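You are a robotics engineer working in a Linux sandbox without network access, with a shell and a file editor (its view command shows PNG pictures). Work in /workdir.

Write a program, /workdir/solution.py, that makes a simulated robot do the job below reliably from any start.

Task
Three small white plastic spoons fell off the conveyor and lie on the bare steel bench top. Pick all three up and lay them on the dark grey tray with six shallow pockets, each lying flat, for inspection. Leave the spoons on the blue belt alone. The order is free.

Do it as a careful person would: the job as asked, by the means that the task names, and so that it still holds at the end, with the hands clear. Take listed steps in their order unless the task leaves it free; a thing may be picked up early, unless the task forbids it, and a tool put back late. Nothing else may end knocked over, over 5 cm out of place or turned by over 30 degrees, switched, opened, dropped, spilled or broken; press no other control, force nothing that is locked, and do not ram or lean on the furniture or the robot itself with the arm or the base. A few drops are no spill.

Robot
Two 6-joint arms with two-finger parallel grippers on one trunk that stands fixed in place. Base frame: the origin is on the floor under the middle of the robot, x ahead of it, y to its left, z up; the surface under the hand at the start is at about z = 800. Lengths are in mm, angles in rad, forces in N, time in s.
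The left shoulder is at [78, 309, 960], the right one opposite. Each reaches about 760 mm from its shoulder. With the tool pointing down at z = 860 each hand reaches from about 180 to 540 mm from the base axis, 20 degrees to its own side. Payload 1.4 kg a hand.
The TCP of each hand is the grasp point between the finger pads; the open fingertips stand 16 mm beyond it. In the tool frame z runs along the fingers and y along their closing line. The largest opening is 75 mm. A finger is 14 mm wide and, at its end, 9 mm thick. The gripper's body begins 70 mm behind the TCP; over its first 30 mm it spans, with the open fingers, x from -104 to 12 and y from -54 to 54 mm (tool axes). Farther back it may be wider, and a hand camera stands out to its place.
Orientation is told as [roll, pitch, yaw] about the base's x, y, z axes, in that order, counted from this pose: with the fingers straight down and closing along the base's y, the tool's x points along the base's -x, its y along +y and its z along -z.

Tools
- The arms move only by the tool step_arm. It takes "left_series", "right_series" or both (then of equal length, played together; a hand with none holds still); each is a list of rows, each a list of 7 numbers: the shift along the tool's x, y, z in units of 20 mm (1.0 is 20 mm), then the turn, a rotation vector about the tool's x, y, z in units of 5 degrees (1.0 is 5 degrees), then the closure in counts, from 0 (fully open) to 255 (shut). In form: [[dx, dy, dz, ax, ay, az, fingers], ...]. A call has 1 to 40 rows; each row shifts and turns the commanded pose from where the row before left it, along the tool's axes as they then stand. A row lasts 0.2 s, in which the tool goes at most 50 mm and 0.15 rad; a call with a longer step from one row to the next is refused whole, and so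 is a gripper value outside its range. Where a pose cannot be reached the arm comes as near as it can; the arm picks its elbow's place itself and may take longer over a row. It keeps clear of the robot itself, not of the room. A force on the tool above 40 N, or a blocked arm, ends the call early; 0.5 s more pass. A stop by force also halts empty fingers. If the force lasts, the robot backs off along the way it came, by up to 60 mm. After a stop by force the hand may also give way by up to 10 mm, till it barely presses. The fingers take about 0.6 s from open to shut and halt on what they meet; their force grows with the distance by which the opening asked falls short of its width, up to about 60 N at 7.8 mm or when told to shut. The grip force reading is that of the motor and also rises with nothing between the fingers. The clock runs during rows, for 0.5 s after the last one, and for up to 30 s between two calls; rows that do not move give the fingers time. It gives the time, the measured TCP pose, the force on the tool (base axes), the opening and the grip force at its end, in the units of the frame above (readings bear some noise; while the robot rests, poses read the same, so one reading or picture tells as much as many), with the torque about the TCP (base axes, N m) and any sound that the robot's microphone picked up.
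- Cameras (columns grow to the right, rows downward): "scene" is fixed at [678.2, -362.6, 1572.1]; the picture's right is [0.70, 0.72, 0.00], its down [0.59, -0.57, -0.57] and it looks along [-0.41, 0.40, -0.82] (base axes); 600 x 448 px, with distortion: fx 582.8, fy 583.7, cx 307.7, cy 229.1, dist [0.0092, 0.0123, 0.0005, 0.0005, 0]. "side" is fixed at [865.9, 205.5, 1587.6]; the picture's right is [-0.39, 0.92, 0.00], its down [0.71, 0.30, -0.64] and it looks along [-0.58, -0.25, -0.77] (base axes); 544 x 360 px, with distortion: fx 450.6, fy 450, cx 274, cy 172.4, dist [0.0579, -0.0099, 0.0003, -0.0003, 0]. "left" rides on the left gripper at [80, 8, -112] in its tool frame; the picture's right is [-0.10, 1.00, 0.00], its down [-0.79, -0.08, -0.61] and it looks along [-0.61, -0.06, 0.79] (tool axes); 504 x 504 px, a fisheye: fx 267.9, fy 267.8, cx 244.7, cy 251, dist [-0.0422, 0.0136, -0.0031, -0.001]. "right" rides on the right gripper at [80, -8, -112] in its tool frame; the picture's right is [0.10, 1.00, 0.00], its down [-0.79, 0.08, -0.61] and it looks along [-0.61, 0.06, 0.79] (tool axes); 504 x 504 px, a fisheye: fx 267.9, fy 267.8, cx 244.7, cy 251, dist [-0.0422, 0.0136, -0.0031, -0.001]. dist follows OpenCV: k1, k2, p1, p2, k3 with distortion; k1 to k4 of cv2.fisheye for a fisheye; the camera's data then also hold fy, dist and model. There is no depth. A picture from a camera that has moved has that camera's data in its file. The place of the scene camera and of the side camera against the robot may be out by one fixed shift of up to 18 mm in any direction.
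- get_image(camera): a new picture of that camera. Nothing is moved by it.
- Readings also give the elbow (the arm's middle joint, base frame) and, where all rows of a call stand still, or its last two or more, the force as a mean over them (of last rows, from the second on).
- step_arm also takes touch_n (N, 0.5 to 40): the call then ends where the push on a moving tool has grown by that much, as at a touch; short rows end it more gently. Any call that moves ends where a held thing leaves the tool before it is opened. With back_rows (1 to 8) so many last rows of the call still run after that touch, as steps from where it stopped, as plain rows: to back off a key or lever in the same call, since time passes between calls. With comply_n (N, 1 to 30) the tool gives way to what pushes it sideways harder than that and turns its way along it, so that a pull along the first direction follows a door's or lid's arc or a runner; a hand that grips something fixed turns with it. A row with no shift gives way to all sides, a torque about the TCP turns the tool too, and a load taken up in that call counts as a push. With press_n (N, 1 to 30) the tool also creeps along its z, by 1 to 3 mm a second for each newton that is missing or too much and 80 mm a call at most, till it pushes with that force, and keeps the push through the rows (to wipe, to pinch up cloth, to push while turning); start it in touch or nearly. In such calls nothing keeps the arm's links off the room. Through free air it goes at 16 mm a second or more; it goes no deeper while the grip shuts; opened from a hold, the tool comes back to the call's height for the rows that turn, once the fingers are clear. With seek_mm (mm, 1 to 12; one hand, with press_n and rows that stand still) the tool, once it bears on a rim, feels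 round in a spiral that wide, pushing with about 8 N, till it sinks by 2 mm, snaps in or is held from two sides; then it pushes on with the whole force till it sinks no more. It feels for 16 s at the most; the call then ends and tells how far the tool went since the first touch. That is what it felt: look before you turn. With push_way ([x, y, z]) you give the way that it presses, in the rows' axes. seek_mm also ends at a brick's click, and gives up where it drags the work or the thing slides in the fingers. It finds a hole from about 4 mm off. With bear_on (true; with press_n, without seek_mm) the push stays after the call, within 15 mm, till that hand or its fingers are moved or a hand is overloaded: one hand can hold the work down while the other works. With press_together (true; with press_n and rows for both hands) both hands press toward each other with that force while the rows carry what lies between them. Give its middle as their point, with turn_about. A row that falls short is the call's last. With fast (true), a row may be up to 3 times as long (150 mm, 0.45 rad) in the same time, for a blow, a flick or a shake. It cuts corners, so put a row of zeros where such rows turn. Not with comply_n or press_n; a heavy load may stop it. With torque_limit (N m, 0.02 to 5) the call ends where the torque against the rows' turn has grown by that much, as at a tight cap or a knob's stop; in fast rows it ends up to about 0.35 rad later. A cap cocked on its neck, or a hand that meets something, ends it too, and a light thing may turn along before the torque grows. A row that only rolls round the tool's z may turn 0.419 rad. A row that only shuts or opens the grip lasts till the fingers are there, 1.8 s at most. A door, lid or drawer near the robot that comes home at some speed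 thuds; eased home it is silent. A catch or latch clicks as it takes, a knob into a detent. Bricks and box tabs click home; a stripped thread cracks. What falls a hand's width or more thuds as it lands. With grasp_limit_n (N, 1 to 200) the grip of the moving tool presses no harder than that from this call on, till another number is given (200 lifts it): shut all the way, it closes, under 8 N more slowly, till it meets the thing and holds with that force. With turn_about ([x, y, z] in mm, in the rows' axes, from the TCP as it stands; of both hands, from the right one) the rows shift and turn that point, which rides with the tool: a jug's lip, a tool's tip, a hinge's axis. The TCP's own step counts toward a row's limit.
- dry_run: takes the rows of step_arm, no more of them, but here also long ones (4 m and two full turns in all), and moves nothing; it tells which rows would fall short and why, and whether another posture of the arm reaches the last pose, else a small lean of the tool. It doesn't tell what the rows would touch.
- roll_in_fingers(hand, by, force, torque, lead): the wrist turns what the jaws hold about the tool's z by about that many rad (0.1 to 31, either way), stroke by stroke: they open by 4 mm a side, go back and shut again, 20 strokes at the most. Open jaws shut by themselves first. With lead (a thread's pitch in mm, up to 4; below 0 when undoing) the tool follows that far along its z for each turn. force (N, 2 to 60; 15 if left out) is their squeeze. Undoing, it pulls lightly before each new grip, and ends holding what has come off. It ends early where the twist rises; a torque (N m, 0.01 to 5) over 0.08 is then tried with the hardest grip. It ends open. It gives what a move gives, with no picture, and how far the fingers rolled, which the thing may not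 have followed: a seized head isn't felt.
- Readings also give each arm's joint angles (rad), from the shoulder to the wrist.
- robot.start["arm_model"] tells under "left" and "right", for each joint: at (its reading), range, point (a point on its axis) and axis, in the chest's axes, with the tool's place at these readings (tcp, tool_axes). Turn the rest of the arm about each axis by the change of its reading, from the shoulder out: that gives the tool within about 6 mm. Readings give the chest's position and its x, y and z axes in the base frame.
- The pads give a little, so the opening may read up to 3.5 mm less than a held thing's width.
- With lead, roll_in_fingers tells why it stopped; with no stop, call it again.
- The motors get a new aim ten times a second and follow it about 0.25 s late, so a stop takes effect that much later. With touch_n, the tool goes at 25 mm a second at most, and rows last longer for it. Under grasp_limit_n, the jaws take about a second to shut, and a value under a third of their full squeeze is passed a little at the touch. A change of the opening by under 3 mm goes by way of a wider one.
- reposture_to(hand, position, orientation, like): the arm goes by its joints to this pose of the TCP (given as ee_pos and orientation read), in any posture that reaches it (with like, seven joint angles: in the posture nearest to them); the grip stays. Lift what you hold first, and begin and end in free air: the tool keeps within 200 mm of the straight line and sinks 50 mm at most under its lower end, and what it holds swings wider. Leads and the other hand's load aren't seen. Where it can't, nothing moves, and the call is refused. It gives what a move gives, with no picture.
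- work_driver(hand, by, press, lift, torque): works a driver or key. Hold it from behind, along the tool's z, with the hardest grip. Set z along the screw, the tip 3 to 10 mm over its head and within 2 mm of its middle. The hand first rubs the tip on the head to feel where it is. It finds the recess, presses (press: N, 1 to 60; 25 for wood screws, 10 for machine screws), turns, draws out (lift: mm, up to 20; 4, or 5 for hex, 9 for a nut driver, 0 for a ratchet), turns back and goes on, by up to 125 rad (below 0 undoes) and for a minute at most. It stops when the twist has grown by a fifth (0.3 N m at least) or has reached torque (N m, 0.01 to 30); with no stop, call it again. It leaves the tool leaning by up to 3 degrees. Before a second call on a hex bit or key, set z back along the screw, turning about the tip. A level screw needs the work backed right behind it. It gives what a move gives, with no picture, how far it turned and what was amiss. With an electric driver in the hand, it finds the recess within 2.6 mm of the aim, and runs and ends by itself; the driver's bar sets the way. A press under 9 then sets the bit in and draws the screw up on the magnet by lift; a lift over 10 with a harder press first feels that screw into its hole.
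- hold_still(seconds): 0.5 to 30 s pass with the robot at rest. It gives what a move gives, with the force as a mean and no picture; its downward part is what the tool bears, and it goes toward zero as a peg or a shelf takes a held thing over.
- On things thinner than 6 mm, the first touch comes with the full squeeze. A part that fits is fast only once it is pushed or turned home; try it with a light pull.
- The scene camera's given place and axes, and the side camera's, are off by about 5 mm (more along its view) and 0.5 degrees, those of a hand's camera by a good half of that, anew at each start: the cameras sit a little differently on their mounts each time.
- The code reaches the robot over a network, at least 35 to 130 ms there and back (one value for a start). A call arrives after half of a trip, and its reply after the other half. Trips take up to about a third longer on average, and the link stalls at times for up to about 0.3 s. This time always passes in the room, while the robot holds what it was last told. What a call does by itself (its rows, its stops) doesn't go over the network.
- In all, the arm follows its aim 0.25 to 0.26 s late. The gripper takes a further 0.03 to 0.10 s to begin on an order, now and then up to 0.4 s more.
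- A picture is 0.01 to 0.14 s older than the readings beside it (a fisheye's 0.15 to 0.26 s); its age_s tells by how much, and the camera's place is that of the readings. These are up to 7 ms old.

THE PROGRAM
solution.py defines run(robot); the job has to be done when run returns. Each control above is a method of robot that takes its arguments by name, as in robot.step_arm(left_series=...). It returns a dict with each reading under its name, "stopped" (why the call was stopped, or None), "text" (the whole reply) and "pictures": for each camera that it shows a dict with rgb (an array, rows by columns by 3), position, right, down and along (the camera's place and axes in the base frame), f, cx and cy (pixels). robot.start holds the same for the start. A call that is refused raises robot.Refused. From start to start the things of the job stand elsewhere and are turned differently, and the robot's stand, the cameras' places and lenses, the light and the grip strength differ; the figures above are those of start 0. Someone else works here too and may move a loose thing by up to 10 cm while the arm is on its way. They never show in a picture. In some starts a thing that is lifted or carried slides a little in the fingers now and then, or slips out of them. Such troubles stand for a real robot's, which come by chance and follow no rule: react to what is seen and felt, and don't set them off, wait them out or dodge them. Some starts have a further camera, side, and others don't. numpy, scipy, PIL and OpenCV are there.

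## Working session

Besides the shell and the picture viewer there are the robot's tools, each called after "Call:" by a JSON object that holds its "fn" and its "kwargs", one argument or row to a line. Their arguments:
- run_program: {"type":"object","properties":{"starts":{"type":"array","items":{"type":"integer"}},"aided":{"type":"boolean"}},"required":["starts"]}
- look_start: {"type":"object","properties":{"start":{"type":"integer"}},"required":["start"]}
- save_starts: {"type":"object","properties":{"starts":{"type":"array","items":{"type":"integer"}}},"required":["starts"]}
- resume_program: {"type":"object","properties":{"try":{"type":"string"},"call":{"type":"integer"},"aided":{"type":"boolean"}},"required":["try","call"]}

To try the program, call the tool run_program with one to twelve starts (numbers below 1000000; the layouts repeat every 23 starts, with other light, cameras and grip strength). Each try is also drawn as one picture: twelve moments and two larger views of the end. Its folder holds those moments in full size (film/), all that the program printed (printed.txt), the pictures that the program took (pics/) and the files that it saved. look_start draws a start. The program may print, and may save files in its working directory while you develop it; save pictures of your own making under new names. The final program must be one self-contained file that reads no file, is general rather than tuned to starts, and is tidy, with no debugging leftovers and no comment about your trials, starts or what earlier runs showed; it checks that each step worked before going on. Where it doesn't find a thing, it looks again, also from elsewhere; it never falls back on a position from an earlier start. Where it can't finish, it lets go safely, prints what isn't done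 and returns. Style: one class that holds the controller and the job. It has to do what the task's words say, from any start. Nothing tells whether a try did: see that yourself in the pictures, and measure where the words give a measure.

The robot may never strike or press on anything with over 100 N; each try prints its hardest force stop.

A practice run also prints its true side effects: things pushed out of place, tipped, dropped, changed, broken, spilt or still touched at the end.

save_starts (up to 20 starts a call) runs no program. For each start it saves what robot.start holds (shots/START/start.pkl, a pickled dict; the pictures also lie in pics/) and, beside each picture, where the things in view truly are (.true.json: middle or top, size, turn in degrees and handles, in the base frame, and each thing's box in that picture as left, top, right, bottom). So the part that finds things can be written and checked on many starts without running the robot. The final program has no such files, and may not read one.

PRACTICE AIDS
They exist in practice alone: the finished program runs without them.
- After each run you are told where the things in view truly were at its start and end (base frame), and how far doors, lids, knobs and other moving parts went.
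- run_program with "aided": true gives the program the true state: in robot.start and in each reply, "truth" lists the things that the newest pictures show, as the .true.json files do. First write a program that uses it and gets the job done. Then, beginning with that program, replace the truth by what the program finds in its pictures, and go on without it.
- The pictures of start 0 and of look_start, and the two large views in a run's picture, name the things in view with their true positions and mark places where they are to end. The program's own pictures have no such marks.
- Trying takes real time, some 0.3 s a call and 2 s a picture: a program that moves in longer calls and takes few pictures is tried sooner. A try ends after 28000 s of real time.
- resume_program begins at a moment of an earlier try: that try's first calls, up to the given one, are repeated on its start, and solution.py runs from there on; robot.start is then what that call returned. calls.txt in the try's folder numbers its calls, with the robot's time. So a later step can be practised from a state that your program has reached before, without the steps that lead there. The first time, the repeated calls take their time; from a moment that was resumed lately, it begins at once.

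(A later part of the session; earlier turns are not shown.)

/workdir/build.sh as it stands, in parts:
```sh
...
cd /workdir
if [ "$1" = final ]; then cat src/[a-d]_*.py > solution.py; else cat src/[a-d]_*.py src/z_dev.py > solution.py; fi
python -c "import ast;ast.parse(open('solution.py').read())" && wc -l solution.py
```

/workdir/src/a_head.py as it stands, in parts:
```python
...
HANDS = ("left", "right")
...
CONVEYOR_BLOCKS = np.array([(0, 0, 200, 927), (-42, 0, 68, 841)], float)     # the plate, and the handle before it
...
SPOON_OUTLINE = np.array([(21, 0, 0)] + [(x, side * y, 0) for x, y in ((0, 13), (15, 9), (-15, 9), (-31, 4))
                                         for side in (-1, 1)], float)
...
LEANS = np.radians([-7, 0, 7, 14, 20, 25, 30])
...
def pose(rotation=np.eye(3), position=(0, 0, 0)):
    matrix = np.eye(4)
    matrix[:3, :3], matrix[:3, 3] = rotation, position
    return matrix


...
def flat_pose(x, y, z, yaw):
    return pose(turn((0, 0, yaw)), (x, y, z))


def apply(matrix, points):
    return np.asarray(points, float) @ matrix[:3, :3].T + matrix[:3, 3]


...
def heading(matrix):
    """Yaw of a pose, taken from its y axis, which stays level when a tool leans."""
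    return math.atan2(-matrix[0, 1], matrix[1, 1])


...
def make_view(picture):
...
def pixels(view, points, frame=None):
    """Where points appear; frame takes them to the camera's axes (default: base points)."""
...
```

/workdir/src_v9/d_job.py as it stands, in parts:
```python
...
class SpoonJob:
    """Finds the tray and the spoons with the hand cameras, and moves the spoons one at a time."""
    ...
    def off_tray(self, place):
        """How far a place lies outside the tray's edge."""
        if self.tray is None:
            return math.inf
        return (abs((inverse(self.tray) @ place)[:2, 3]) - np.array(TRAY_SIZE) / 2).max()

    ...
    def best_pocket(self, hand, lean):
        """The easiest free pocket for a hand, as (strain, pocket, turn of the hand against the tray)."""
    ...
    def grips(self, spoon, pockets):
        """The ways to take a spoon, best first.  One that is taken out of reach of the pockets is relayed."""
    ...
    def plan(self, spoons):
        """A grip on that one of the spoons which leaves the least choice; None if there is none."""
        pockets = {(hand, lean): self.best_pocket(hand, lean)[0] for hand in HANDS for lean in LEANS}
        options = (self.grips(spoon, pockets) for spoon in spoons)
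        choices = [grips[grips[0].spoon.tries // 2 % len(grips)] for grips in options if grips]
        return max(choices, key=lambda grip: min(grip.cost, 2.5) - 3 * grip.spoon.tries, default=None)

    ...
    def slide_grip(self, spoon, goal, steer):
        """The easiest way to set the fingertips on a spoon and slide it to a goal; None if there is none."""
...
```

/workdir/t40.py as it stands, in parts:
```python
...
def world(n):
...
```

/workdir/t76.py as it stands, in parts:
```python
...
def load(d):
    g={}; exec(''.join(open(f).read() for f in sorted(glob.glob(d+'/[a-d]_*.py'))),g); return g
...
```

Call:
{"fn": "run_program", "kwargs": {
  "starts": [336,337,338,339,340,341,342,343,344,345,346,347]
}}

```text
start 336: the program ran to its end; ended at 429 s after 272 calls; force stops 0; side effects: none; picture: runs/051_start336/film.png
truly, at the start (base frame, mm): plastic spoon middle [341.0, 210.0, 803.0], turned -131.0 degrees; sample tray middle [381.0, -8.0, 805.0], turned -33.0 degrees; plastic spoon middle [528.0, -102.0, 803.0], turned 105.0 degrees; plastic spoon middle [387.0, -236.0, 803.0], turned 12.0 degrees; sample cup middle [567.0, 350.0, 828.0], turned -90.0 degrees; measuring wheel middle [765.0, 44.0, 932.0], turned to -0.0 degrees (shut 0.0, open 360.0); tare key middle [554.0, 457.0, 836.0], slid to -0.0 (shut 0.0, open 2.0); catch tray middle [704.0, -121.0, 825.0], turned -90.0 degrees
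truly, at the end (base frame, mm): plastic spoon middle [373.0, 42.0, 808.0], turned 149.0 degrees; sample tray middle [381.0, -8.0, 805.0], turned -33.0 degrees; plastic spoon middle [411.0, -27.0, 808.0], turned -34.0 degrees; plastic spoon middle [389.0, -59.0, 808.0], turned -23.0 degrees; sample cup middle [567.0, 350.0, 828.0], turned -90.0 degrees; tare key middle [554.0, 457.0, 836.0], slid to -0.0 (shut 0.0, open 2.0); scrap cup middle [625.0, -435.0, 828.0], turned -90.0 degrees; bench scale middle [622.0, 500.0, 821.0], turned -90.0 degrees; start button middle [622.0, -555.0, 874.0], slid to -0.0 (shut 0.0, open 4.0)
truly, parts that move: measuring wheel turns from 0 (shut) to 360 (open) degrees: -0 at the start, -0 to -0 on the way, -0 at the end; tare key slides from 0 (shut) to 2 (open) mm: -0 at the start, -0 to -0 on the way, -0 at the end; start button slides from 0 (shut) to 4 (open) mm: -0 at the start, -0 to -0 on the way, -0 at the end; encoder arm turns from 0 (shut) to 100 (open) degrees: -0 at the start, -0 to -0 on the way, -0 at the end; speed dial turns from 0 (shut) to 120 (open) degrees: 0 at the start, 0 to 0 on the way, 0 at the end
A spoon could not be taken where it was seen; looking again.
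A spoon could not be taken where it was seen; looking again.
Sliding a spoon that lies badly.
Done: all three spoons lie flat in pockets of the tray.

start 337: the program ran to its end; ended at 229 s after 148 calls; force stops 0; side effects: none; picture: runs/051_start337/film.png
truly, at the start (base frame, mm): plastic spoon middle [332.0, 113.0, 803.0], turned -24.0 degrees; sample tray middle [357.0, -36.0, 805.0], turned 135.0 degrees; plastic spoon middle [461.0, -191.0, 803.0], turned -39.0 degrees; plastic spoon middle [337.0, -204.0, 803.0], turned -159.0 degrees; tare key middle [510.0, 457.0, 836.0], slid to -0.0 (shut 0.0, open 2.0); sample cup middle [523.0, 350.0, 828.0], turned -90.0 degrees; bench scale middle [578.0, 500.0, 821.0], turned -90.0 degrees; tub lid middle [648.0, 355.0, 856.0], turned -90.0 degrees; batch card middle [528.0, 675.0, 801.0], turned -86.0 degrees; batch tub middle [648.0, 355.0, 829.0], turned -90.0 degrees; scrap cup middle [575.0, -435.0, 828.0], turned -90.0 degrees; catch tray middle [654.0, -121.0, 825.0], turned -90.0 degrees
truly, at the end (base frame, mm): plastic spoon middle [358.0, 17.0, 808.0], turned -46.0 degrees; sample tray middle [357.0, -36.0, 805.0], turned 135.0 degrees; plastic spoon middle [303.0, -36.0, 808.0], turned 134.0 degrees; plastic spoon middle [354.0, -88.0, 808.0], turned 135.0 degrees; sample cup middle [523.0, 350.0, 828.0], turned -90.0 degrees; tare key middle [510.0, 457.0, 836.0], slid to -0.0 (shut 0.0, open 2.0); scrap cup middle [575.0, -435.0, 828.0], turned -90.0 degrees; start button middle [572.0, -555.0, 874.0], slid to -0.0 (shut 0.0, open 4.0); bench scale middle [578.0, 500.0, 821.0], turned -90.0 degrees; tub lid middle [648.0, 355.0, 856.0], turned -90.0 degrees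; batch tub middle [648.0, 355.0, 829.0], turned -90.0 degrees; stop button middle [572.0, -625.0, 874.0], slid to -0.0 (shut 0.0, open 4.0)
truly, parts that move: tare key slides from 0 (shut) to 2 (open) mm: -0 at the start, -0 to -0 on the way, -0 at the end; start button slides from 0 (shut) to 4 (open) mm: -0 at the start, -0 to -0 on the way, -0 at the end; encoder arm turns from 0 (shut) to 100 (open) degrees: -0 at the start, -0 to -0 on the way, -0 at the end; measuring wheel turns from 0 (shut) to 360 (open) degrees: -0 at the start, -0 to -0 on the way, -0 at the end; speed dial turns from 0 (shut) to 120 (open) degrees: 0 at the start, 0 to 0 on the way, 0 at the end; stop button slides from 0 (shut) to 4 (open) mm: -0 at the start, -0 to -0 on the way, -0 at the end
Done: all three spoons lie flat in pockets of the tray.

start 338: the program ran to its end; ended at 242 s after 158 calls; force stops 0; side effects: none; picture: runs/051_start338/film.png
truly, at the start (base frame, mm): plastic spoon middle [527.0, 224.0, 803.0], turned 16.0 degrees; sample tray middle [503.0, -108.0, 805.0], turned 6.0 degrees; plastic spoon middle [431.0, -288.0, 803.0], turned -114.0 degrees; plastic spoon middle [338.0, -137.0, 803.0], turned 134.0 degrees; tare key middle [587.0, 407.0, 836.0], slid to -0.0 (shut 0.0, open 2.0); sample cup middle [600.0, 300.0, 828.0], turned -90.0 degrees; bench scale middle [655.0, 450.0, 821.0], turned -90.0 degrees; catch tray middle [704.0, -171.0, 825.0], turned -90.0 degrees; batch card middle [605.0, 625.0, 801.0], turned -86.0 degrees; scrap cup middle [625.0, -485.0, 828.0], turned -90.0 degrees
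truly, at the end (base frame, mm): plastic spoon middle [466.0, -73.0, 808.0], turned 7.0 degrees; sample tray middle [503.0, -108.0, 805.0], turned 6.0 degrees; plastic spoon middle [466.0, -111.0, 808.0], turned -175.0 degrees; plastic spoon middle [470.0, -151.0, 808.0], turned -174.0 degrees; tare key middle [587.0, 407.0, 836.0], slid to -0.0 (shut 0.0, open 2.0); sample cup middle [600.0, 300.0, 828.0], turned -90.0 degrees; scrap cup middle [625.0, -485.0, 828.0], turned -90.0 degrees
truly, parts that move: tare key slides from 0 (shut) to 2 (open) mm: -0 at the start, -0 to -0 on the way, -0 at the end; encoder arm turns from 0 (shut) to 100 (open) degrees: -0 at the start, -0 to -0 on the way, -0 at the end; measuring wheel turns from 0 (shut) to 360 (open) degrees: -0 at the start, -0 to -0 on the way, -0 at the end; start button slides from 0 (shut) to 4 (open) mm: -0 at the start, -0 to -0 on the way, -0 at the end
Done: all three spoons lie flat in pockets of the tray.

start 339: the program ran to its end; ended at 244 s after 147 calls; force stops 0; side effects: none; picture: runs/051_start339/film.png
truly, at the start (base frame, mm): plastic spoon middle [350.0, 135.0, 803.0], turned 110.0 degrees; sample tray middle [323.0, -30.0, 805.0], turned 73.0 degrees; plastic spoon middle [271.0, -306.0, 803.0], turned 97.0 degrees; plastic spoon middle [287.0, -172.0, 803.0], turned -98.0 degrees; tare key middle [473.0, 407.0, 836.0], slid to -0.0 (shut 0.0, open 2.0); sample cup middle [486.0, 300.0, 828.0], turned -90.0 degrees; bench scale middle [541.0, 450.0, 821.0], turned -90.0 degrees; batch card middle [491.0, 625.0, 801.0], turned -86.0 degrees; tub lid middle [611.0, 305.0, 856.0], turned -90.0 degrees; scrap cup middle [525.0, -485.0, 828.0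], turned -90.0 degrees; batch tub middle [611.0, 305.0, 829.0], turned -90.0 degrees; catch tray middle [604.0, -171.0, 825.0], turned -90.0 degrees; pre-inked stamp middle [601.0, 650.0, 838.0], turned -90.0 degrees; start button middle [522.0, -605.0, 874.0], slid to -0.0 (shut 0.0, open 4.0); marker pen middle [651.0, 570.0, 809.0], turned -10.0 degrees; scorched spoon middle [614.0, -506.0, 807.0], turned 86.0 degrees
truly, at the end (base frame, mm): plastic spoon middle [275.0, -54.0, 808.0], turned 74.0 degrees; sample tray middle [323.0, -30.0, 805.0], turned 73.0 degrees; plastic spoon middle [297.0, 18.0, 808.0], turned -111.0 degrees; plastic spoon middle [333.0, 5.0, 808.0], turned -106.0 degrees; tare key middle [473.0, 407.0, 836.0], slid to -0.0 (shut 0.0, open 2.0); sample cup middle [486.0, 300.0, 828.0], turned -90.0 degrees; scrap cup middle [525.0, -485.0, 828.0], turned -90.0 degrees; bench scale middle [541.0, 450.0, 821.0], turned -90.0 degrees; tub lid middle [611.0, 305.0, 856.0], turned -90.0 degrees; batch tub middle [611.0, 305.0, 829.0], turned -90.0 degrees; start button middle [522.0, -605.0, 874.0], slid to -0.0 (shut 0.0, open 4.0); batch card middle [491.0, 625.0, 801.0], turned -86.0 degrees; catch tray middle [604.0, -171.0, 825.0], turned -90.0 degrees; scorched spoon middle [614.0, -506.0, 807.0], turned 86.0 degrees; speed dial middle [595.0, -605.0, 883.0], turned to 0.0 degrees (shut 0.0, open 120.0)
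truly, parts that move: tare key slides from 0 (shut) to 2 (open) mm: -0 at the start, -0 to -0 on the way, -0 at the end; start button slides from 0 (shut) to 4 (open) mm: -0 at the start, -0 to -0 on the way, -0 at the end; encoder arm turns from 0 (shut) to 100 (open) degrees: -0 at the start, -0 to -0 on the way, -0 at the end; measuring wheel turns from 0 (shut) to 360 (open) degrees: -0 at the start, -0 to -0 on the way, -0 at the end; pressure knob turns from 0 (shut) to 180 (open) degrees: 180 at the start, 180 to 180 on the way, 180 at the end; speed dial turns from 0 (shut) to 120 (open) degrees: 0 at the start, 0 to 0 on the way, 0 at the end
Done: all three spoons lie flat in pockets of the tray.

start 340: the program ran to its end; ended at 288 s after 168 calls; force stops 0; side effects: none; picture: runs/051_start340/film.png
truly, at the start (base frame, mm): plastic spoon middle [403.0, 229.0, 803.0], turned -117.0 degrees; sample tray middle [387.0, -1.0, 805.0], turned -10.0 degrees; plastic spoon middle [497.0, -137.0, 803.0], turned -25.0 degrees; plastic spoon middle [360.0, -236.0, 803.0], turned -114.0 degrees; tare key middle [562.0, 434.0, 836.0], slid to -0.0 (shut 0.0, open 2.0); sample cup middle [575.0, 327.0, 828.0], turned -90.0 degrees; catch tray middle [654.0, -171.0, 825.0], turned -90.0 degrees; bench scale middle [630.0, 477.0, 821.0], turned -90.0 degrees; batch card middle [580.0, 652.0, 801.0], turned -86.0 degrees; measuring wheel middle [715.0, -6.0, 932.0], turned to -0.0 degrees (shut 0.0, open 360.0)
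truly, at the end (base frame, mm): plastic spoon middle [360.0, 43.0, 808.0], turned 168.0 degrees; sample tray middle [387.0, -1.0, 805.0], turned -10.0 degrees; plastic spoon middle [417.0, -43.0, 808.0], turned -12.0 degrees; plastic spoon middle [345.0, -33.0, 808.0], turned 170.0 degrees; tare key middle [562.0, 434.0, 836.0], slid to -0.0 (shut 0.0, open 2.0); sample cup middle [575.0, 327.0, 828.0], turned -90.0 degrees; scrap cup middle [575.0, -485.0, 828.0], turned -90.0 degrees; start button middle [572.0, -605.0, 874.0], slid to -0.0 (shut 0.0, open 4.0); bench scale middle [630.0, 477.0, 821.0], turned -90.0 degrees
truly, parts that move: tare key slides from 0 (shut) to 2 (open) mm: -0 at the start, -0 to -0 on the way, -0 at the end; measuring wheel turns from 0 (shut) to 360 (open) degrees: -0 at the start, -0 to -0 on the way, -0 at the end; start button slides from 0 (shut) to 4 (open) mm: -0 at the start, -0 to -0 on the way, -0 at the end; encoder arm turns from 0 (shut) to 100 (open) degrees: -0 at the start, -0 to -0 on the way, -0 at the end
A spoon could not be taken where it was seen; looking again.
A spoon could not be taken where it was seen; looking again.
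Done: all three spoons lie flat in pockets of the tray.

start 341: the program ran to its end; ended at 231 s after 154 calls; force stops 0; side effects: none; picture: runs/051_start341/film.png
truly, at the start (base frame, mm): plastic spoon middle [425.0, 184.0, 803.0], turned -87.0 degrees; sample tray middle [405.0, 70.0, 805.0], turned -7.0 degrees; plastic spoon middle [348.0, -238.0, 803.0], turned -129.0 degrees; plastic spoon middle [408.0, -53.0, 803.0], turned 88.0 degrees; sample cup middle [498.0, 400.0, 828.0], turned -90.0 degrees; scrap cup middle [575.0, -385.0, 828.0], turned -90.0 degrees; catch tray middle [654.0, -71.0, 825.0], turned -90.0 degrees; measuring wheel middle [715.0, 94.0, 932.0], turned to -0.0 degrees (shut 0.0, open 360.0); tare key middle [485.0, 507.0, 836.0], slid to -0.0 (shut 0.0, open 2.0); encoder arm middle [731.0, 131.0, 929.0], turned to -0.0 degrees (shut 0.0, open 100.0); tub lid middle [623.0, 405.0, 856.0], turned -90.0 degrees
truly, at the end (base frame, mm): plastic spoon middle [373.0, 111.0, 808.0], turned -7.0 degrees; sample tray middle [405.0, 70.0, 805.0], turned -7.0 degrees; plastic spoon middle [373.0, 74.0, 808.0], turned 173.0 degrees; plastic spoon middle [365.0, 36.0, 808.0], turned -5.0 degrees; sample cup middle [498.0, 400.0, 828.0], turned -90.0 degrees; tare key middle [485.0, 507.0, 836.0], slid to -0.0 (shut 0.0, open 2.0); scrap cup middle [575.0, -385.0, 828.0], turned -90.0 degrees; start button middle [572.0, -505.0, 874.0], slid to -0.0 (shut 0.0, open 4.0); tub lid middle [623.0, 405.0, 856.0], turned -90.0 degrees; bench scale middle [553.0, 550.0, 821.0], turned -90.0 degrees; batch tub middle [623.0, 405.0, 829.0], turned -90.0 degrees; stop button middle [572.0, -575.0, 874.0],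 slid to -0.0 (shut 0.0, open 4.0); speed dial middle [645.0, -505.0, 883.0], turned to 0.0 degrees (shut 0.0, open 120.0)
truly, parts that move: measuring wheel turns from 0 (shut) to 360 (open) degrees: -0 at the start, -0 to -0 on the way, -0 at the end; tare key slides from 0 (shut) to 2 (open) mm: -0 at the start, -0 to -0 on the way, -0 at the end; encoder arm turns from 0 (shut) to 100 (open) degrees: -0 at the start, -0 to -0 on the way, -0 at the end; start button slides from 0 (shut) to 4 (open) mm: -0 at the start, -0 to -0 on the way, -0 at the end; stop button slides from 0 (shut) to 4 (open) mm: -0 at the start, -0 to -0 on the way, -0 at the end; speed dial turns from 0 (shut) to 120 (open) degrees: 0 at the start, 0 to 0 on the way, 0 at the end
Done: all three spoons lie flat in pockets of the tray.

start 342: the program ran to its end; ended at 256 s after 171 calls; force stops 0; side effects: none; picture: runs/051_start342/film.png
truly, at the start (base frame, mm): plastic spoon middle [573.0, 139.0, 803.0], turned -156.0 degrees; sample tray middle [386.0, 27.0, 805.0], turned 179.0 degrees; plastic spoon middle [486.0, -189.0, 803.0], turned -20.0 degrees; plastic spoon middle [364.0, -284.0, 803.0], turned 148.0 degrees; tare key middle [562.0, 439.0, 836.0], slid to -0.0 (shut 0.0, open 2.0); sample cup middle [575.0, 332.0, 828.0], turned -90.0 degrees; bench scale middle [630.0, 482.0, 821.0], turned -90.0 degrees; catch tray middle [654.0, -171.0, 825.0], turned -90.0 degrees; batch card middle [580.0, 657.0, 801.0], turned -86.0 degrees; tub lid middle [700.0, 337.0, 856.0], turned -90.0 degrees; scrap cup middle [575.0, -485.0, 828.0], turned -90.0 degrees; measuring wheel middle [715.0, -6.0, 932.0], turned to -0.0 degrees (shut 0.0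, open 360.0)
truly, at the end (base frame, mm): plastic spoon middle [425.0, 64.0, 808.0], turned 180.0 degrees; sample tray middle [386.0, 27.0, 805.0], turned 179.0 degrees; plastic spoon middle [422.0, -11.0, 808.0], turned 0.0 degrees; plastic spoon middle [348.0, -12.0, 808.0], turned 179.0 degrees; tare key middle [562.0, 439.0, 836.0], slid to -0.0 (shut 0.0, open 2.0); sample cup middle [575.0, 332.0, 828.0], turned -90.0 degrees; scrap cup middle [575.0, -485.0, 828.0], turned -90.0 degrees; start button middle [572.0, -605.0, 874.0], slid to -0.0 (shut 0.0, open 4.0); bench scale middle [630.0, 482.0, 821.0], turned -90.0 degrees
truly, parts that move: tare key slides from 0 (shut) to 2 (open) mm: -0 at the start, -0 to -0 on the way, -0 at the end; measuring wheel turns from 0 (shut) to 360 (open) degrees: -0 at the start, -0 to -0 on the way, -0 at the end; start button slides from 0 (shut) to 4 (open) mm: -0 at the start, -0 to -0 on the way, -0 at the end; encoder arm turns from 0 (shut) to 100 (open) degrees: -0 at the start, -0 to -0 on the way, -0 at the end; speed dial turns from 0 (shut) to 120 (open) degrees: 0 at the start, 0 to 0 on the way, 0 at the end; stop button slides from 0 (shut) to 4 (open) mm: -0 at the start, -0 to -0 on the way, -0 at the end
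Done: all three spoons lie flat in pockets of the tray.

start 343: the program ran to its end; ended at 246 s after 169 calls; force stops 0; side effects: none; picture: runs/051_start343/film.png
truly, at the start (base frame, mm): plastic spoon middle [361.0, 173.0, 803.0], turned -115.0 degrees; sample tray middle [348.0, -52.0, 805.0], turned -92.0 degrees; plastic spoon middle [487.0, -250.0, 803.0], turned 5.0 degrees; plastic spoon middle [381.0, -271.0, 803.0], turned 16.0 degrees; scrap cup middle [575.0, -485.0, 828.0], turned -90.0 degrees; sample cup middle [525.0, 300.0, 828.0], turned -90.0 degrees; catch tray middle [654.0, -171.0, 825.0], turned -90.0 degrees; start button middle [572.0, -605.0, 874.0], slid to -0.0 (shut 0.0, open 4.0)
truly, at the end (base frame, mm): plastic spoon middle [348.0, -18.0, 808.0], turned 89.0 degrees; sample tray middle [348.0, -52.0, 805.0], turned -92.0 degrees; plastic spoon middle [311.0, -12.0, 808.0], turned 91.0 degrees; plastic spoon middle [387.0, -17.0, 808.0], turned 88.0 degrees; tare key middle [512.0, 407.0, 836.0], slid to -0.0 (shut 0.0, open 2.0); sample cup middle [525.0, 300.0, 828.0], turned -90.0 degrees; bench scale middle [580.0, 450.0, 821.0], turned -90.0 degrees; scrap cup middle [575.0, -485.0, 828.0], turned -90.0 degrees; tub lid middle [650.0, 305.0, 856.0], turned -90.0 degrees; batch tub middle [650.0, 305.0, 829.0], turned -90.0 degrees; start button middle [572.0, -605.0, 874.0], slid to -0.0 (shut 0.0, open 4.0); batch card middle [530.0, 625.0, 801.0], turned -86.0 degrees
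truly, parts that move: start button slides from 0 (shut) to 4 (open) mm: -0 at the start, -0 to -0 on the way, -0 at the end; tare key slides from 0 (shut) to 2 (open) mm: -0 at the start, -0 to -0 on the way, -0 at the end; encoder arm turns from 0 (shut) to 100 (open) degrees: -0 at the start, -0 to -0 on the way, -0 at the end; measuring wheel turns from 0 (shut) to 360 (open) degrees: -0 at the start, -0 to -0 on the way, -0 at the end; speed dial turns from 0 (shut) to 120 (open) degrees: 0 at the start, 0 to 0 on the way, 0 at the end
Done: all three spoons lie flat in pockets of the tray.

start 344: the program ran to its end; ended at 262 s after 151 calls; force stops 0; side effects: none; picture: runs/051_start344/film.png
truly, at the start (base frame, mm): plastic spoon middle [466.0, 128.0, 803.0], turned -168.0 degrees; sample tray middle [295.0, 11.0, 805.0], turned 141.0 degrees; plastic spoon middle [399.0, -224.0, 803.0], turned -157.0 degrees; plastic spoon middle [325.0, -260.0, 803.0], turned 146.0 degrees; tare key middle [452.0, 457.0, 836.0], slid to -0.0 (shut 0.0, open 2.0); sample cup middle [465.0, 350.0, 828.0], turned -90.0 degrees; bench scale middle [520.0, 500.0, 821.0], turned -90.0 degrees; tub lid middle [590.0, 355.0, 856.0], turned -90.0 degrees; batch tub middle [590.0, 355.0, 829.0], turned -90.0 degrees; batch card middle [470.0, 675.0, 801.0], turned -86.0 degrees; catch tray middle [604.0, -121.0, 825.0], turned -90.0 degrees; scrap cup middle [525.0, -435.0, 828.0], turned -90.0 degrees; measuring wheel middle [665.0, 44.0, 932.0], turned to -0.0 degrees (shut 0.0, open 360.0); pre-inked stamp middle [580.0, 700.0, 838.0], turned -90.0 degrees; marker pen middle [630.0, 620.0, 809.0], turned -10.0 degrees; plastic spoon middle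 [717.0, -109.0, 903.0], turned -125.0 degrees
truly, at the end (base frame, mm): plastic spoon middle [348.0, 18.0, 808.0], turned 141.0 degrees; sample tray middle [295.0, 11.0, 805.0], turned 141.0 degrees; plastic spoon middle [244.0, 5.0, 808.0], turned -36.0 degrees; plastic spoon middle [300.0, -42.0, 808.0], turned 140.0 degrees; sample cup middle [465.0, 350.0, 828.0], turned -90.0 degrees; tare key middle [452.0, 457.0, 836.0], slid to -0.0 (shut 0.0, open 2.0); scrap cup middle [525.0, -435.0, 828.0], turned -90.0 degrees; tub lid middle [590.0, 355.0, 856.0], turned -90.0 degrees; bench scale middle [520.0, 500.0, 821.0], turned -90.0 degrees; start button middle [522.0, -555.0, 874.0], slid to -0.0 (shut 0.0, open 4.0); batch tub middle [590.0, 355.0, 829.0], turned -90.0 degrees; stop button middle [522.0, -625.0, 874.0], slid to -0.0 (shut 0.0, open 4.0); speed dial middle [595.0, -555.0, 883.0], turned to 0.0 degrees (shut 0.0, open 120.0); scorched spoon middle [614.0, -456.0, 807.0], turned 86.0 degrees; inspection dish middle [645.0, -425.0, 808.0], turned -90.0 degrees
truly, parts that move: tare key slides from 0 (shut) to 2 (open) mm: -0 at the start, -0 to -0 on the way, -0 at the end; measuring wheel turns from 0 (shut) to 360 (open) degrees: -0 at the start, -0 to -0 on the way, -0 at the end; start button slides from 0 (shut) to 4 (open) mm: -0 at the start, -0 to -0 on the way, -0 at the end; stop button slides from 0 (shut) to 4 (open) mm: -0 at the start, -0 to -0 on the way, -0 at the end; speed dial turns from 0 (shut) to 120 (open) degrees: 0 at the start, 0 to 0 on the way, 0 at the end; encoder arm turns from 0 (shut) to 100 (open) degrees: -0 at the start, -0 to -0 on the way, -0 at the end
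A spoon could not be taken where it was seen; looking again.
Done: all three spoons lie flat in pockets of the tray.

start 345: the program ran to its end; ended at 295 s after 182 calls; force stops 0; side effects: none; picture: runs/051_start345/film.png
truly, at the start (base frame, mm): plastic spoon middle [538.0, 152.0, 803.0], turned -21.0 degrees; sample tray middle [432.0, -23.0, 805.0], turned -85.0 degrees; plastic spoon middle [382.0, -265.0, 803.0], turned 163.0 degrees; plastic spoon middle [392.0, -158.0, 803.0], turned 15.0 degrees; tare key middle [533.0, 407.0, 836.0], slid to -0.0 (shut 0.0, open 2.0); sample cup middle [546.0, 300.0, 828.0], turned -90.0 degrees; bench scale middle [601.0, 450.0, 821.0], turned -90.0 degrees; batch card middle [551.0, 625.0, 801.0], turned -86.0 degrees; catch tray middle [704.0, -171.0, 825.0], turned -90.0 degrees; tub lid middle [671.0, 305.0, 856.0], turned -90.0 degrees; scrap cup middle [625.0, -485.0, 828.0], turned -90.0 degrees; batch tub middle [671.0, 305.0, 829.0], turned -90.0 degrees
truly, at the end (base frame, mm): plastic spoon middle [391.0, 10.0, 808.0], turned -85.0 degrees; sample tray middle [432.0, -23.0, 805.0], turned -85.0 degrees; plastic spoon middle [435.0, -59.0, 808.0], turned -86.0 degrees; plastic spoon middle [397.0, -61.0, 808.0], turned 95.0 degrees; tare key middle [533.0, 407.0, 836.0], slid to -0.0 (shut 0.0, open 2.0); sample cup middle [546.0, 300.0, 828.0], turned -90.0 degrees; bench scale middle [601.0, 450.0, 821.0], turned -90.0 degrees; scrap cup middle [625.0, -485.0, 828.0], turned -90.0 degrees
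truly, parts that move: tare key slides from 0 (shut) to 2 (open) mm: -0 at the start, -0 to -0 on the way, -0 at the end; encoder arm turns from 0 (shut) to 100 (open) degrees: -0 at the start, -0 to -0 on the way, -0 at the end; measuring wheel turns from 0 (shut) to 360 (open) degrees: -0 at the start, -0 to -0 on the way, -0 at the end; start button slides from 0 (shut) to 4 (open) mm: -0 at the start, -0 to -0 on the way, -0 at the end
A spoon could not be taken where it was seen; looking again.
A spoon could not be taken where it was seen; looking again.
Done: all three spoons lie flat in pockets of the tray.

start 346: the program ran to its end; ended at 260 s after 165 calls; force stops 0; side effects: none; picture: runs/051_start346/film.png
truly, at the start (base frame, mm): plastic spoon middle [303.0, 42.0, 803.0], turned -76.0 degrees; sample tray middle [457.0, 80.0, 805.0], turned 174.0 degrees; plastic spoon middle [402.0, -186.0, 803.0], turned 151.0 degrees; plastic spoon middle [294.0, -184.0, 803.0], turned 162.0 degrees; sample cup middle [560.0, 300.0, 828.0], turned -90.0 degrees; tare key middle [547.0, 407.0, 836.0], slid to -0.0 (shut 0.0, open 2.0); catch tray middle [654.0, -171.0, 825.0], turned -90.0 degrees; tub lid middle [685.0, 305.0, 856.0], turned -90.0 degrees; measuring wheel middle [715.0, -6.0, 932.0], turned to -0.0 degrees (shut 0.0, open 360.0); batch tub middle [685.0, 305.0, 829.0], turned -90.0 degrees; encoder arm middle [731.0, 31.0, 929.0], turned to -0.0 degrees (shut 0.0, open 100.0)
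truly, at the end (base frame, mm): plastic spoon middle [426.0, 123.0, 808.0], turned -5.0 degrees; sample tray middle [457.0, 80.0, 805.0], turned 174.0 degrees; plastic spoon middle [491.0, 39.0, 808.0], turned 175.0 degrees; plastic spoon middle [421.0, 46.0, 808.0], turned 177.0 degrees; tare key middle [547.0, 407.0, 836.0], slid to -0.0 (shut 0.0, open 2.0); sample cup middle [560.0, 300.0, 828.0], turned -90.0 degrees; scrap cup middle [575.0, -485.0, 828.0], turned -90.0 degrees; bench scale middle [615.0, 450.0, 821.0], turned -90.0 degrees; start button middle [572.0, -605.0, 874.0], slid to -0.0 (shut 0.0, open 4.0)
truly, parts that move: tare key slides from 0 (shut) to 2 (open) mm: -0 at the start, -0 to -0 on the way, -0 at the end; measuring wheel turns from 0 (shut) to 360 (open) degrees: -0 at the start, -0 to -0 on the way, -0 at the end; encoder arm turns from 0 (shut) to 100 (open) degrees: -0 at the start, -0 to -0 on the way, -0 at the end; start button slides from 0 (shut) to 4 (open) mm: -0 at the start, -0 to -0 on the way, -0 at the end; speed dial turns from 0 (shut) to 120 (open) degrees: 0 at the start, 0 to 0 on the way, 0 at the end
A spoon could not be taken where it was seen; looking again.
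Done: all three spoons lie flat in pockets of the tray.

start 347: the program ran to its end; ended at 631 s after 299 calls; force stops 0; side effects: none; picture: runs/051_start347/film.png
truly, at the start (base frame, mm): plastic spoon middle [426.0, 174.0, 803.0], turned -16.0 degrees; sample tray middle [404.0, 67.0, 805.0], turned 170.0 degrees; plastic spoon middle [466.0, -157.0, 803.0], turned -73.0 degrees; plastic spoon middle [342.0, -206.0, 803.0], turned -46.0 degrees; tare key middle [522.0, 457.0, 836.0], slid to -0.0 (shut 0.0, open 2.0); sample cup middle [535.0, 350.0, 828.0], turned -90.0 degrees; bench scale middle [590.0, 500.0, 821.0], turned -90.0 degrees; catch tray middle [604.0, -121.0, 825.0], turned -90.0 degrees; batch card middle [540.0, 675.0, 801.0], turned -86.0 degrees; measuring wheel middle [665.0, 44.0, 932.0], turned to -0.0 degrees (shut 0.0, open 360.0); tub lid middle [660.0, 355.0, 856.0], turned -90.0 degrees; scrap cup middle [525.0, -435.0, 828.0], turned -90.0 degrees; batch tub middle [660.0, 355.0, 829.0], turned -90.0 degrees; plastic spoon middle [717.0, -109.0, 903.0], turned -125.0 degrees; encoder arm middle [681.0, 81.0, 929.0], turned to -0.0 degrees (shut 0.0, open 100.0)
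truly, at the end (base frame, mm): plastic spoon middle [376.0, 111.0, 808.0], turned -11.0 degrees; sample tray middle [404.0, 67.0, 805.0], turned 170.0 degrees; plastic spoon middle [507.0, -80.0, 803.0], turned -63.0 degrees; plastic spoon middle [363.0, 36.0, 808.0], turned -10.0 degrees; sample cup middle [535.0, 350.0, 828.0], turned -90.0 degrees; tare key middle [522.0, 457.0, 836.0], slid to -0.0 (shut 0.0, open 2.0); scrap cup middle [525.0, -435.0, 828.0], turned -90.0 degrees; start button middle [522.0, -555.0, 874.0], slid to -0.0 (shut 0.0, open 4.0); bench scale middle [590.0, 500.0, 821.0], turned -90.0 degrees; stop button middle [522.0, -625.0, 874.0], slid to -0.0 (shut 0.0, open 4.0); tub lid middle [660.0, 355.0, 856.0], turned -90.0 degrees; speed dial middle [595.0, -555.0, 883.0], turned to 0.0 degrees (shut 0.0, open 120.0)
truly, parts that move: tare key slides from 0 (shut) to 2 (open) mm: -0 at the start, -0 to -0 on the way, -0 at the end; measuring wheel turns from 0 (shut) to 360 (open) degrees: -0 at the start, -0 to -0 on the way, -0 at the end; encoder arm turns from 0 (shut) to 100 (open) degrees: -0 at the start, -0 to -0 on the way, -0 at the end; start button slides from 0 (shut) to 4 (open) mm: -0 at the start, -0 to -0 on the way, -0 at the end; stop button slides from 0 (shut) to 4 (open) mm: -0 at the start, -0 to -0 on the way, -0 at the end; speed dial turns from 0 (shut) to 120 (open) degrees: 0 at the start, 0 to 0 on the way, 0 at the end; direction switch turns from 0 (shut) to 60 (open) degrees: 0 at the start, 0 to 0 on the way, 0 at the end
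A spoon could not be taken where it was seen; looking again.
Not done: 2 of 3 spoons lie on the tray, 2 of them flat in a pocket.
```

```bash
cd /workdir; cp solution.py good_051.py; ls runs/051_start347/pics | sed -n '1,200p' | tr '\n' ' ' | cut -c1-1500; echo; grep -n get_image runs/051_start347/calls.txt | awk '{printf "%s@%s ", $1, $2}' | sed -E 's/[0-9]+://g'
```

```text
000_left.json 000_left.png 000_right.json 000_right.png 000_scene.json 000_scene.png 000_side.json 000_side.png 005_left.json 005_left.png 008_left.json 008_left.png 012_left.json 012_left.png 015_left.json 015_left.png 019_left.json 019_left.png 023_left.json 023_left.png 028_right.json 028_right.png 033_right.json 033_right.png 038_right.json 038_right.png 041_right.json 041_right.png 045_right.json 045_right.png 052_right.json 052_right.png 056_right.json 056_right.png 060_right.json 060_right.png 065_right.json 065_right.png 069_right.json 069_right.png 074_right.json 074_right.png 085_right.json 085_right.png 092_right.json 092_right.png 096_right.json 096_right.png 103_right.json 103_right.png 108_left.json 108_left.png 114_left.json 114_left.png 122_left.json 122_left.png 129_left.json 129_left.png 134_left.json 134_left.png 140_left.json 140_left.png 145_right.json 145_right.png 149_right.json 149_right.png 152_right.json 152_right.png 156_right.json 156_right.png 159_right.json 159_right.png 164_left.json 164_left.png 167_left.json 167_left.png 171_left.json 171_left.png 174_left.json 174_left.png 177_left.json 177_left.png 181_left.json 181_left.png 186_left.json 186_left.png 190_right.json 190_right.png 194_right.json 194_right.png 199_right.json 199_right.png 202_right.json 202_right.png 206_right.json 206_right.png 211_right.json 211_right.png 214_right.json 214_right.png 217_right.json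 217_right.png 222_right.json 222_right.png 226_left.json 226_left.png 230_lef

4@5.7 7@10.4 10@13.7 13@16.8 16@20.4 19@24.8 23@30.4 27@37.1 31@41.5 34@44.8 37@49.2 43@56.8 46@89.7 49@100.5 53@107.7 56@121.2 60@127.4 70@134.8 76@142.9 80@146.7 86@154.8 90@166.0 95@172.6 103@178.4 109@185.4 114@190.2 119@196.2 123@206.9 126@216.8 129@227.0 132@236.2 135@246.0 139@259.6 142@267.2 145@270.3 148@273.6 151@276.6 155@281.4 159@286.6 163@292.0 167@295.9 171@302.9 174@306.1 178@310.5 182@343.4 185@350.1 188@359.4 192@371.0 196@379.8 200@383.9 203@387.1 206@390.3 209@394.3 212@398.8 216@405.7 219@411.3 222@414.4 226@418.7 229@422.3 232@427.4 237@463.2 240@469.9 243@479.6 247@492.9 251@502.0 255@511.4 258@514.4 262@521.6 265@525.5 268@530.0 272@536.7 275@542.9 278@549.4 281@553.5 284@586.8 287@593.7 290@603.1 294@616.3 298@625.6 
```

View /workdir/runs/051_start347/film.png

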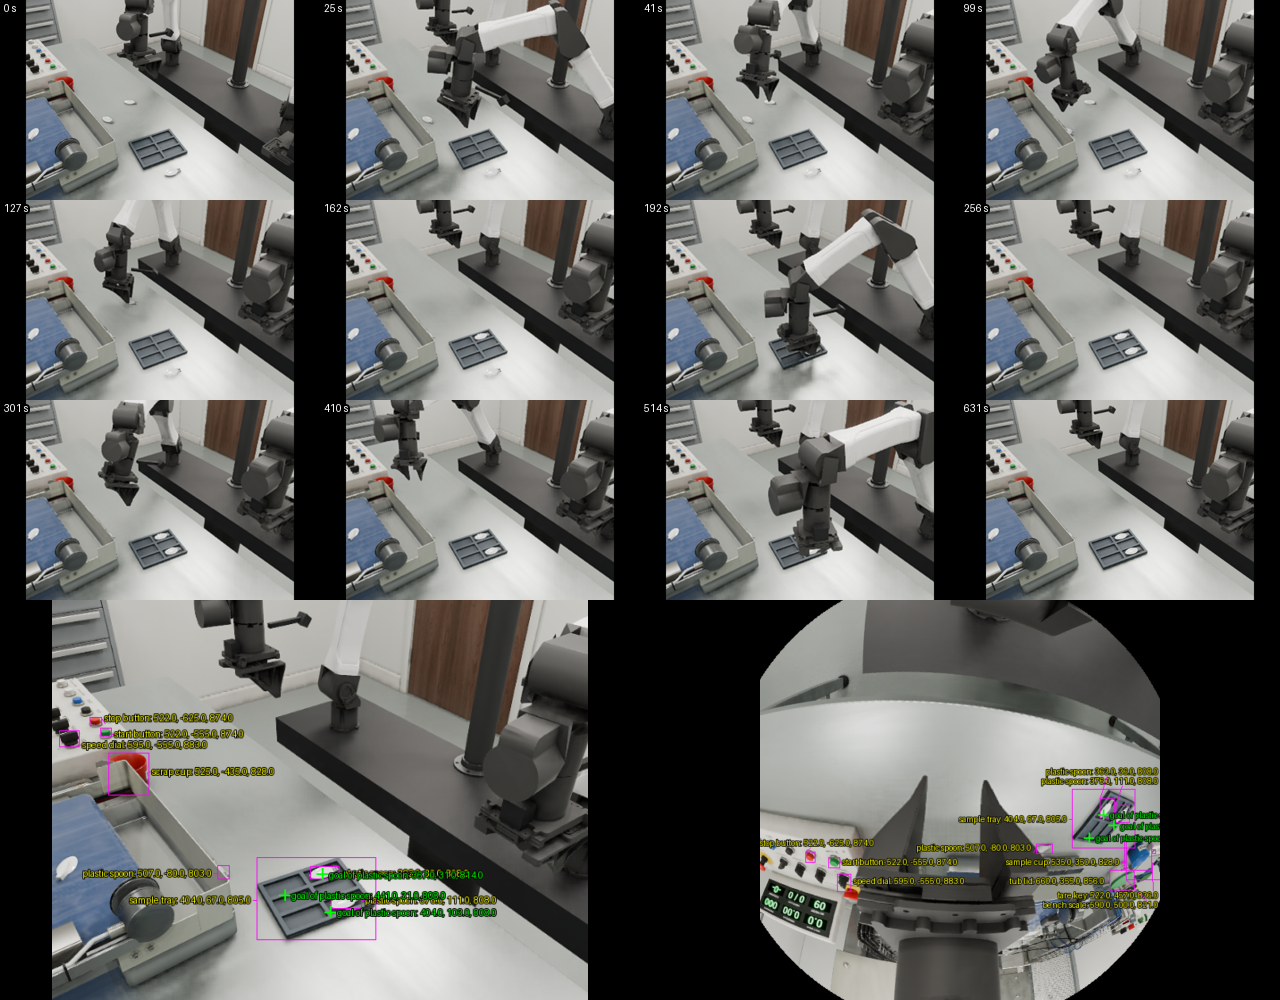

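```bash
cd /workdir; python - <<'EOF'
import cv2,json,glob,numpy as np
exec(''.join(open(f).read() for f in sorted(glob.glob('src/[a-d]_*.py'))))
ims=[]
for n in ('052_right','056_right','060_right','149_right','152_right','156_right','159_right','211_right'):
    im=cv2.imread(f'runs/051_start347/pics/{n}.png'); J=json.load(open(f'runs/051_start347/pics/{n}.json')); J['rgb']=im[...,::-1]
    v=make_view(J); u=pixels(v,np.array([507,-80,805.])).round().astype(int)
    x0,y0=np.clip(u-(95,95),0,504-190)
    c=cv2.resize(im[y0:y0+190,x0:x0+190],None,fx=2,fy=2,interpolation=cv2.INTER_CUBIC); cv2.putText(c,n,(4,14),0,.5,(0,255,255)); ims.append(c)
cv2.imwrite('v/a.png',np.vstack([np.hstack(ims[:4]),np.hstack(ims[4:])]))
EOF
```

```text
(no output)
```

View /workdir/v/a.png

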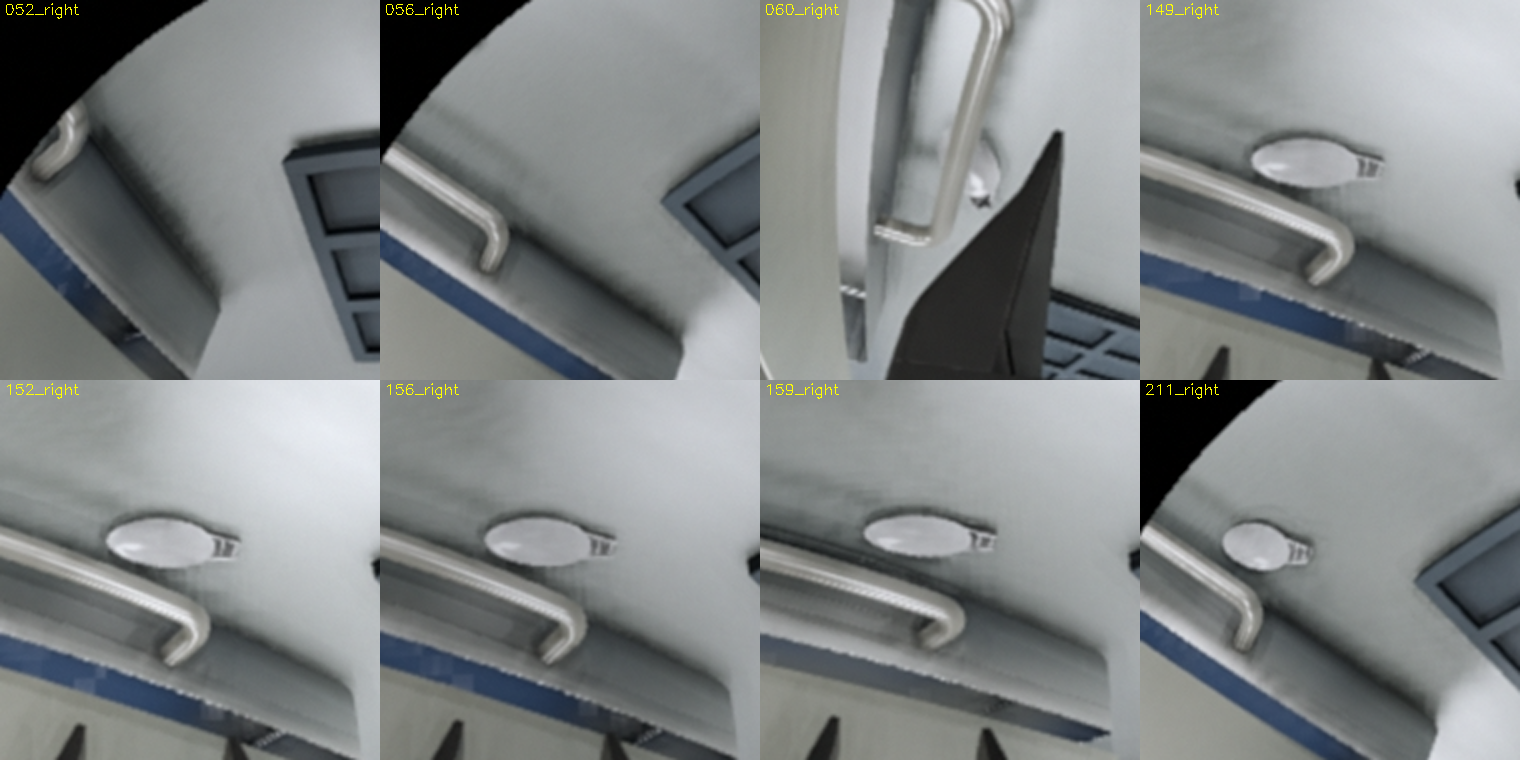

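```bash
cd /workdir; cat t40.py | head -60; head -5 layouts.txt; grep -l 'off_middle\|slide_grip' t7*.py t6*.py; python - <<'EOF'
import pickle
S=pickle.load(open('/workdir/runs/046_start330/log.pkl','rb'))[0][1]
print(S['arm_model']['right']['range'])
EOF
```

```text
import sys
exec(open('dev.py').read()); exec(open('src/d_job.py').read())
def world(n):
    T=truth(n)
    c=[x for x in T if x['name']=='catch tray']
    if c: cx,cy=c[0]['centre'][:2]
    else:
        s=[x for x in T if x['name']=='scrap cup']; cx,cy=(s[0]['centre'][0]+79,s[0]['centre'][1]+314) if s else (704,-171)
    tr=[x for x in T if x['name']=='sample tray'][0]
    sp=[flat_pose(*x['centre'][:2],805.5,math.radians(x['yaw']))@flat_pose(5,0,0,0) for x in T if x['name']=='plastic spoon' and x['centre'][2]<810]
    return cx-55,cy,flat_pose(*tr['centre'][:2],811,math.radians(tr['yaw'])),sp
def clear(tool,wall,cy):
    h=np.vstack([FINGER_POINTS+(0,20,0),BODY_POINTS]); B=apply(tool,np.vstack([h,h*(1,-1,1)])); return np.maximum(np.maximum(wall-B[:,0],B[:,2]-935),abs(B[:,1]-cy)-200).min()
def sim(n,off=(0,0),verbose=True):
    wall,cy,tray,sp=world(n); sh=pose(position=(*off,0))
    j=SpoonJob(SimpleNamespace(start=load(n))); j.tray=sh@tray; j.conveyor=CONVEYOR_BLOCKS+(wall+off[0]-2,cy+off[1],0,0)
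    j.loose=[SimpleNamespace(pose=sh@p,score=.6,tries=0,flipped=False) for p in sp]
    out=[]
    for k in range(6):
        if not j.loose: break
        g=j.plan(j.loose)
        if not g: out.append('NONE'); break
        c=clear(inverse(sh)@tool_for(g,0),wall,cy)
        t='%s(%.0f,%.0f) L%.0f T%.0f c%.1f cl%.0f'%(g.hand[0],*g.spoon.pose[:2,3],math.degrees(g.lean),math.degrees(heading(g.offset)),g.cost,c)
        j.forget(g.spoon)
        if g.relay:
            p=j.free_spot(g); t+=' RELAY(%.0f,%.0f)'%tuple(p[:2,3]); j.loose.append(SimpleNamespace(pose=p@inverse(g.offset),score=.6,tries=0,flipped=False))
        else:
            s,i,tu=j.best_pocket(g.hand,g.lean); j.laid.append(SimpleNamespace(pockets=[i],seated=True))
            t+=' >%d cl%.0f'%(i,clear(inverse(sh)@tool_over(j.pocket(i)@flat_pose(0,0,0,tu),g.lean),wall,cy))
        out.append(t)
    print(n,'|',' | '.join(out),flush=True)
if __name__=='__main__':
    off=tuple(map(float,sys.argv[1:3])) or (0,0)
    for n in range(23): sim(n,off)
0 ['scene', 'right', 'left', 'side'] [286.0, 434.0, 965.7] [340.5, -196.8, 967.1] [-0.0, 0.0, 960.1] [ 678.2 -362.6 1572.1] (448, 600, 3)
     batch card [551.0, 625.0, 801.0] [127.0, 76.0, 2.0] -86.0 0
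     batch tub [671.0, 305.0, 829.0] [98.0, 98.0, 57.0] -90.0 0
     bench scale [601.0, 450.0, 821.0] [140.0, 190.0, 42.0] -90.0 0
     catch tray [704.0, -171.0, 825.0] [370.0, 201.0, 50.0] -90.0 0
[[-2.58309, 3.01942], [-1.53589, 2.05949], [0.0, 0.0], [0.03491, 3.05433], [-1.53589, 1.53589], [0.03491, 3.10669], [-2.05949, 2.05949]]
```

```bash
cd /workdir; nproc; cat > t77.py <<'EOF'
import sys
sys.argv=sys.argv[:1]
src=open('t40.py').read().split("if __name__")[0]; exec(src)
from multiprocessing import Pool
def one(n):
    wall,cy,tray,sp=world(n); rng=np.random.default_rng(n)
    j=SpoonJob(SimpleNamespace(start=load(n))); j.tray=tray; j.conveyor=CONVEYOR_BLOCKS+(wall-9,cy-8,0,0)
    pockets={(h,l):j.best_pocket(h,l)[0] for h in HANDS for l in LEANS}
    j.loose=[SimpleNamespace(pose=p,score=.6,tries=0,flipped=False) for p in sp]
    first=j.plan(j.loose).spoon; out=[]
    for s in j.loose:
        p0=s.pose
        for k in range(40):
            a=(k+rng.random())*2*math.pi/40; r=rng.uniform(50,100)
            s.pose=pose(position=(r*math.cos(a),r*math.sin(a),0))@p0@flat_pose(0,0,0,rng.uniform(-.2,.2))
            o=apply(s.pose,SPOON_OUTLINE)
            if j.off_tray(s.pose)<15 or o[:,0].min()<wall-339 or (o[:,0].max()>wall and abs(s.pose[1,3]-cy)<200): continue
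            kind='grip'
            if s.pose[0,3]>420 and not j.grips(s,pockets):
                g=j.slide_grip(s,pose(position=(-35,0,0))@s.pose,False)
                kind='slide%d'%round(math.degrees(g.lean)) if g else 'none'
            out.append((n,s is first,kind,s.pose[0,3]-wall,s.pose[1,3]-cy,math.degrees(heading(s.pose)),s.pose[0,3],s.pose[1,3]))
        s.pose=p0
    return out
with Pool(4) as p: R=sum(p.map(one,range(23),1),[])
pickle.dump(R,open('mc.pkl','wb'))
from collections import Counter
for f in (True,False): print(f,Counter(r[2] for r in R if r[1]==f))
print([(r[0],int(r[3]),int(r[4]),int(r[5]),int(r[6])) for r in R if r[2]=='none'])
EOF
time OMP_NUM_THREADS=1 timeout 570 python t77.py
```

```text
2
True Counter({'grip': 709, 'slide36': 42, 'none': 39, 'slide31': 16, 'slide0': 8})
False Counter({'grip': 1434, 'slide0': 16, 'none': 14, 'slide31': 4, 'slide36': 4})
[(2, -18, -39, -70, 530), (2, -44, -4, -64, 504), (2, -26, 24, -80, 522), (2, -48, 14, -82, 500), (2, -38, 44, -69, 510), (2, -22, -95, -74, 526), (2, -37, -70, -80, 511), (2, -31, -62, -81, 517), (6, -34, 47, -98, 564), (6, -16, 66, -86, 582), (6, -58, -36, -90, 540), (6, -65, -5, -97, 533), (6, -46, 5, -82, 552), (6, -43, 11, -84, 555), (6, -31, 22, -99, 567), (6, -48, 30, -100, 550), (7, -38, -69, -102, 560), (7, -35, -49, -115, 563), (7, -55, -46, -116, 543), (7, -35, -20, -107, 563), (7, -54, 5, -108, 544), (7, -42, -79, -98, 556), (8, -28, 68, 82, 520), (8, -31, 78, 96, 517), (8, -43, -20, 90, 505), (8, -33, -15, 97, 515), (8, -14, -10, 82, 534), (8, -14, 0, 101, 534), (8, -15, 24, 98, 533), (8, -27, 38, 99, 521), (8, -30, 46, 85, 518), (8, -26, 52, 102, 522), (12, -11, 201, 47, 587), (14, -50, 33, 95, 598), (14, -58, 41, 100, 590), (14, -39, -32, 104, 609), (14, -45, 8, 99, 603), (14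, -31, 19, 96, 617), (15, -56, -65, -50, 542), (15, -43, -48, -35, 555), (18, -47, 49, -35, 551), (18, -35, 64, -13, 563), (18, -54, -28, -34, 544), (20, -39, -19, -25, 559), (20, -43, 0, -26, 555), (20, -53, 27, -9, 545), (20, -52, -62, -18, 546), (20, -48, -53, -24, 550), (20, -29, -49, -20, 569), (20, -26, -36, -18, 572), (20, -20, -22, -14, 578), (21, -45, -50, 10, 553), (21, -41, -38, 9, 557)]
real	6m42.736s
user	11m31.522s
sys	0m0.299s
```

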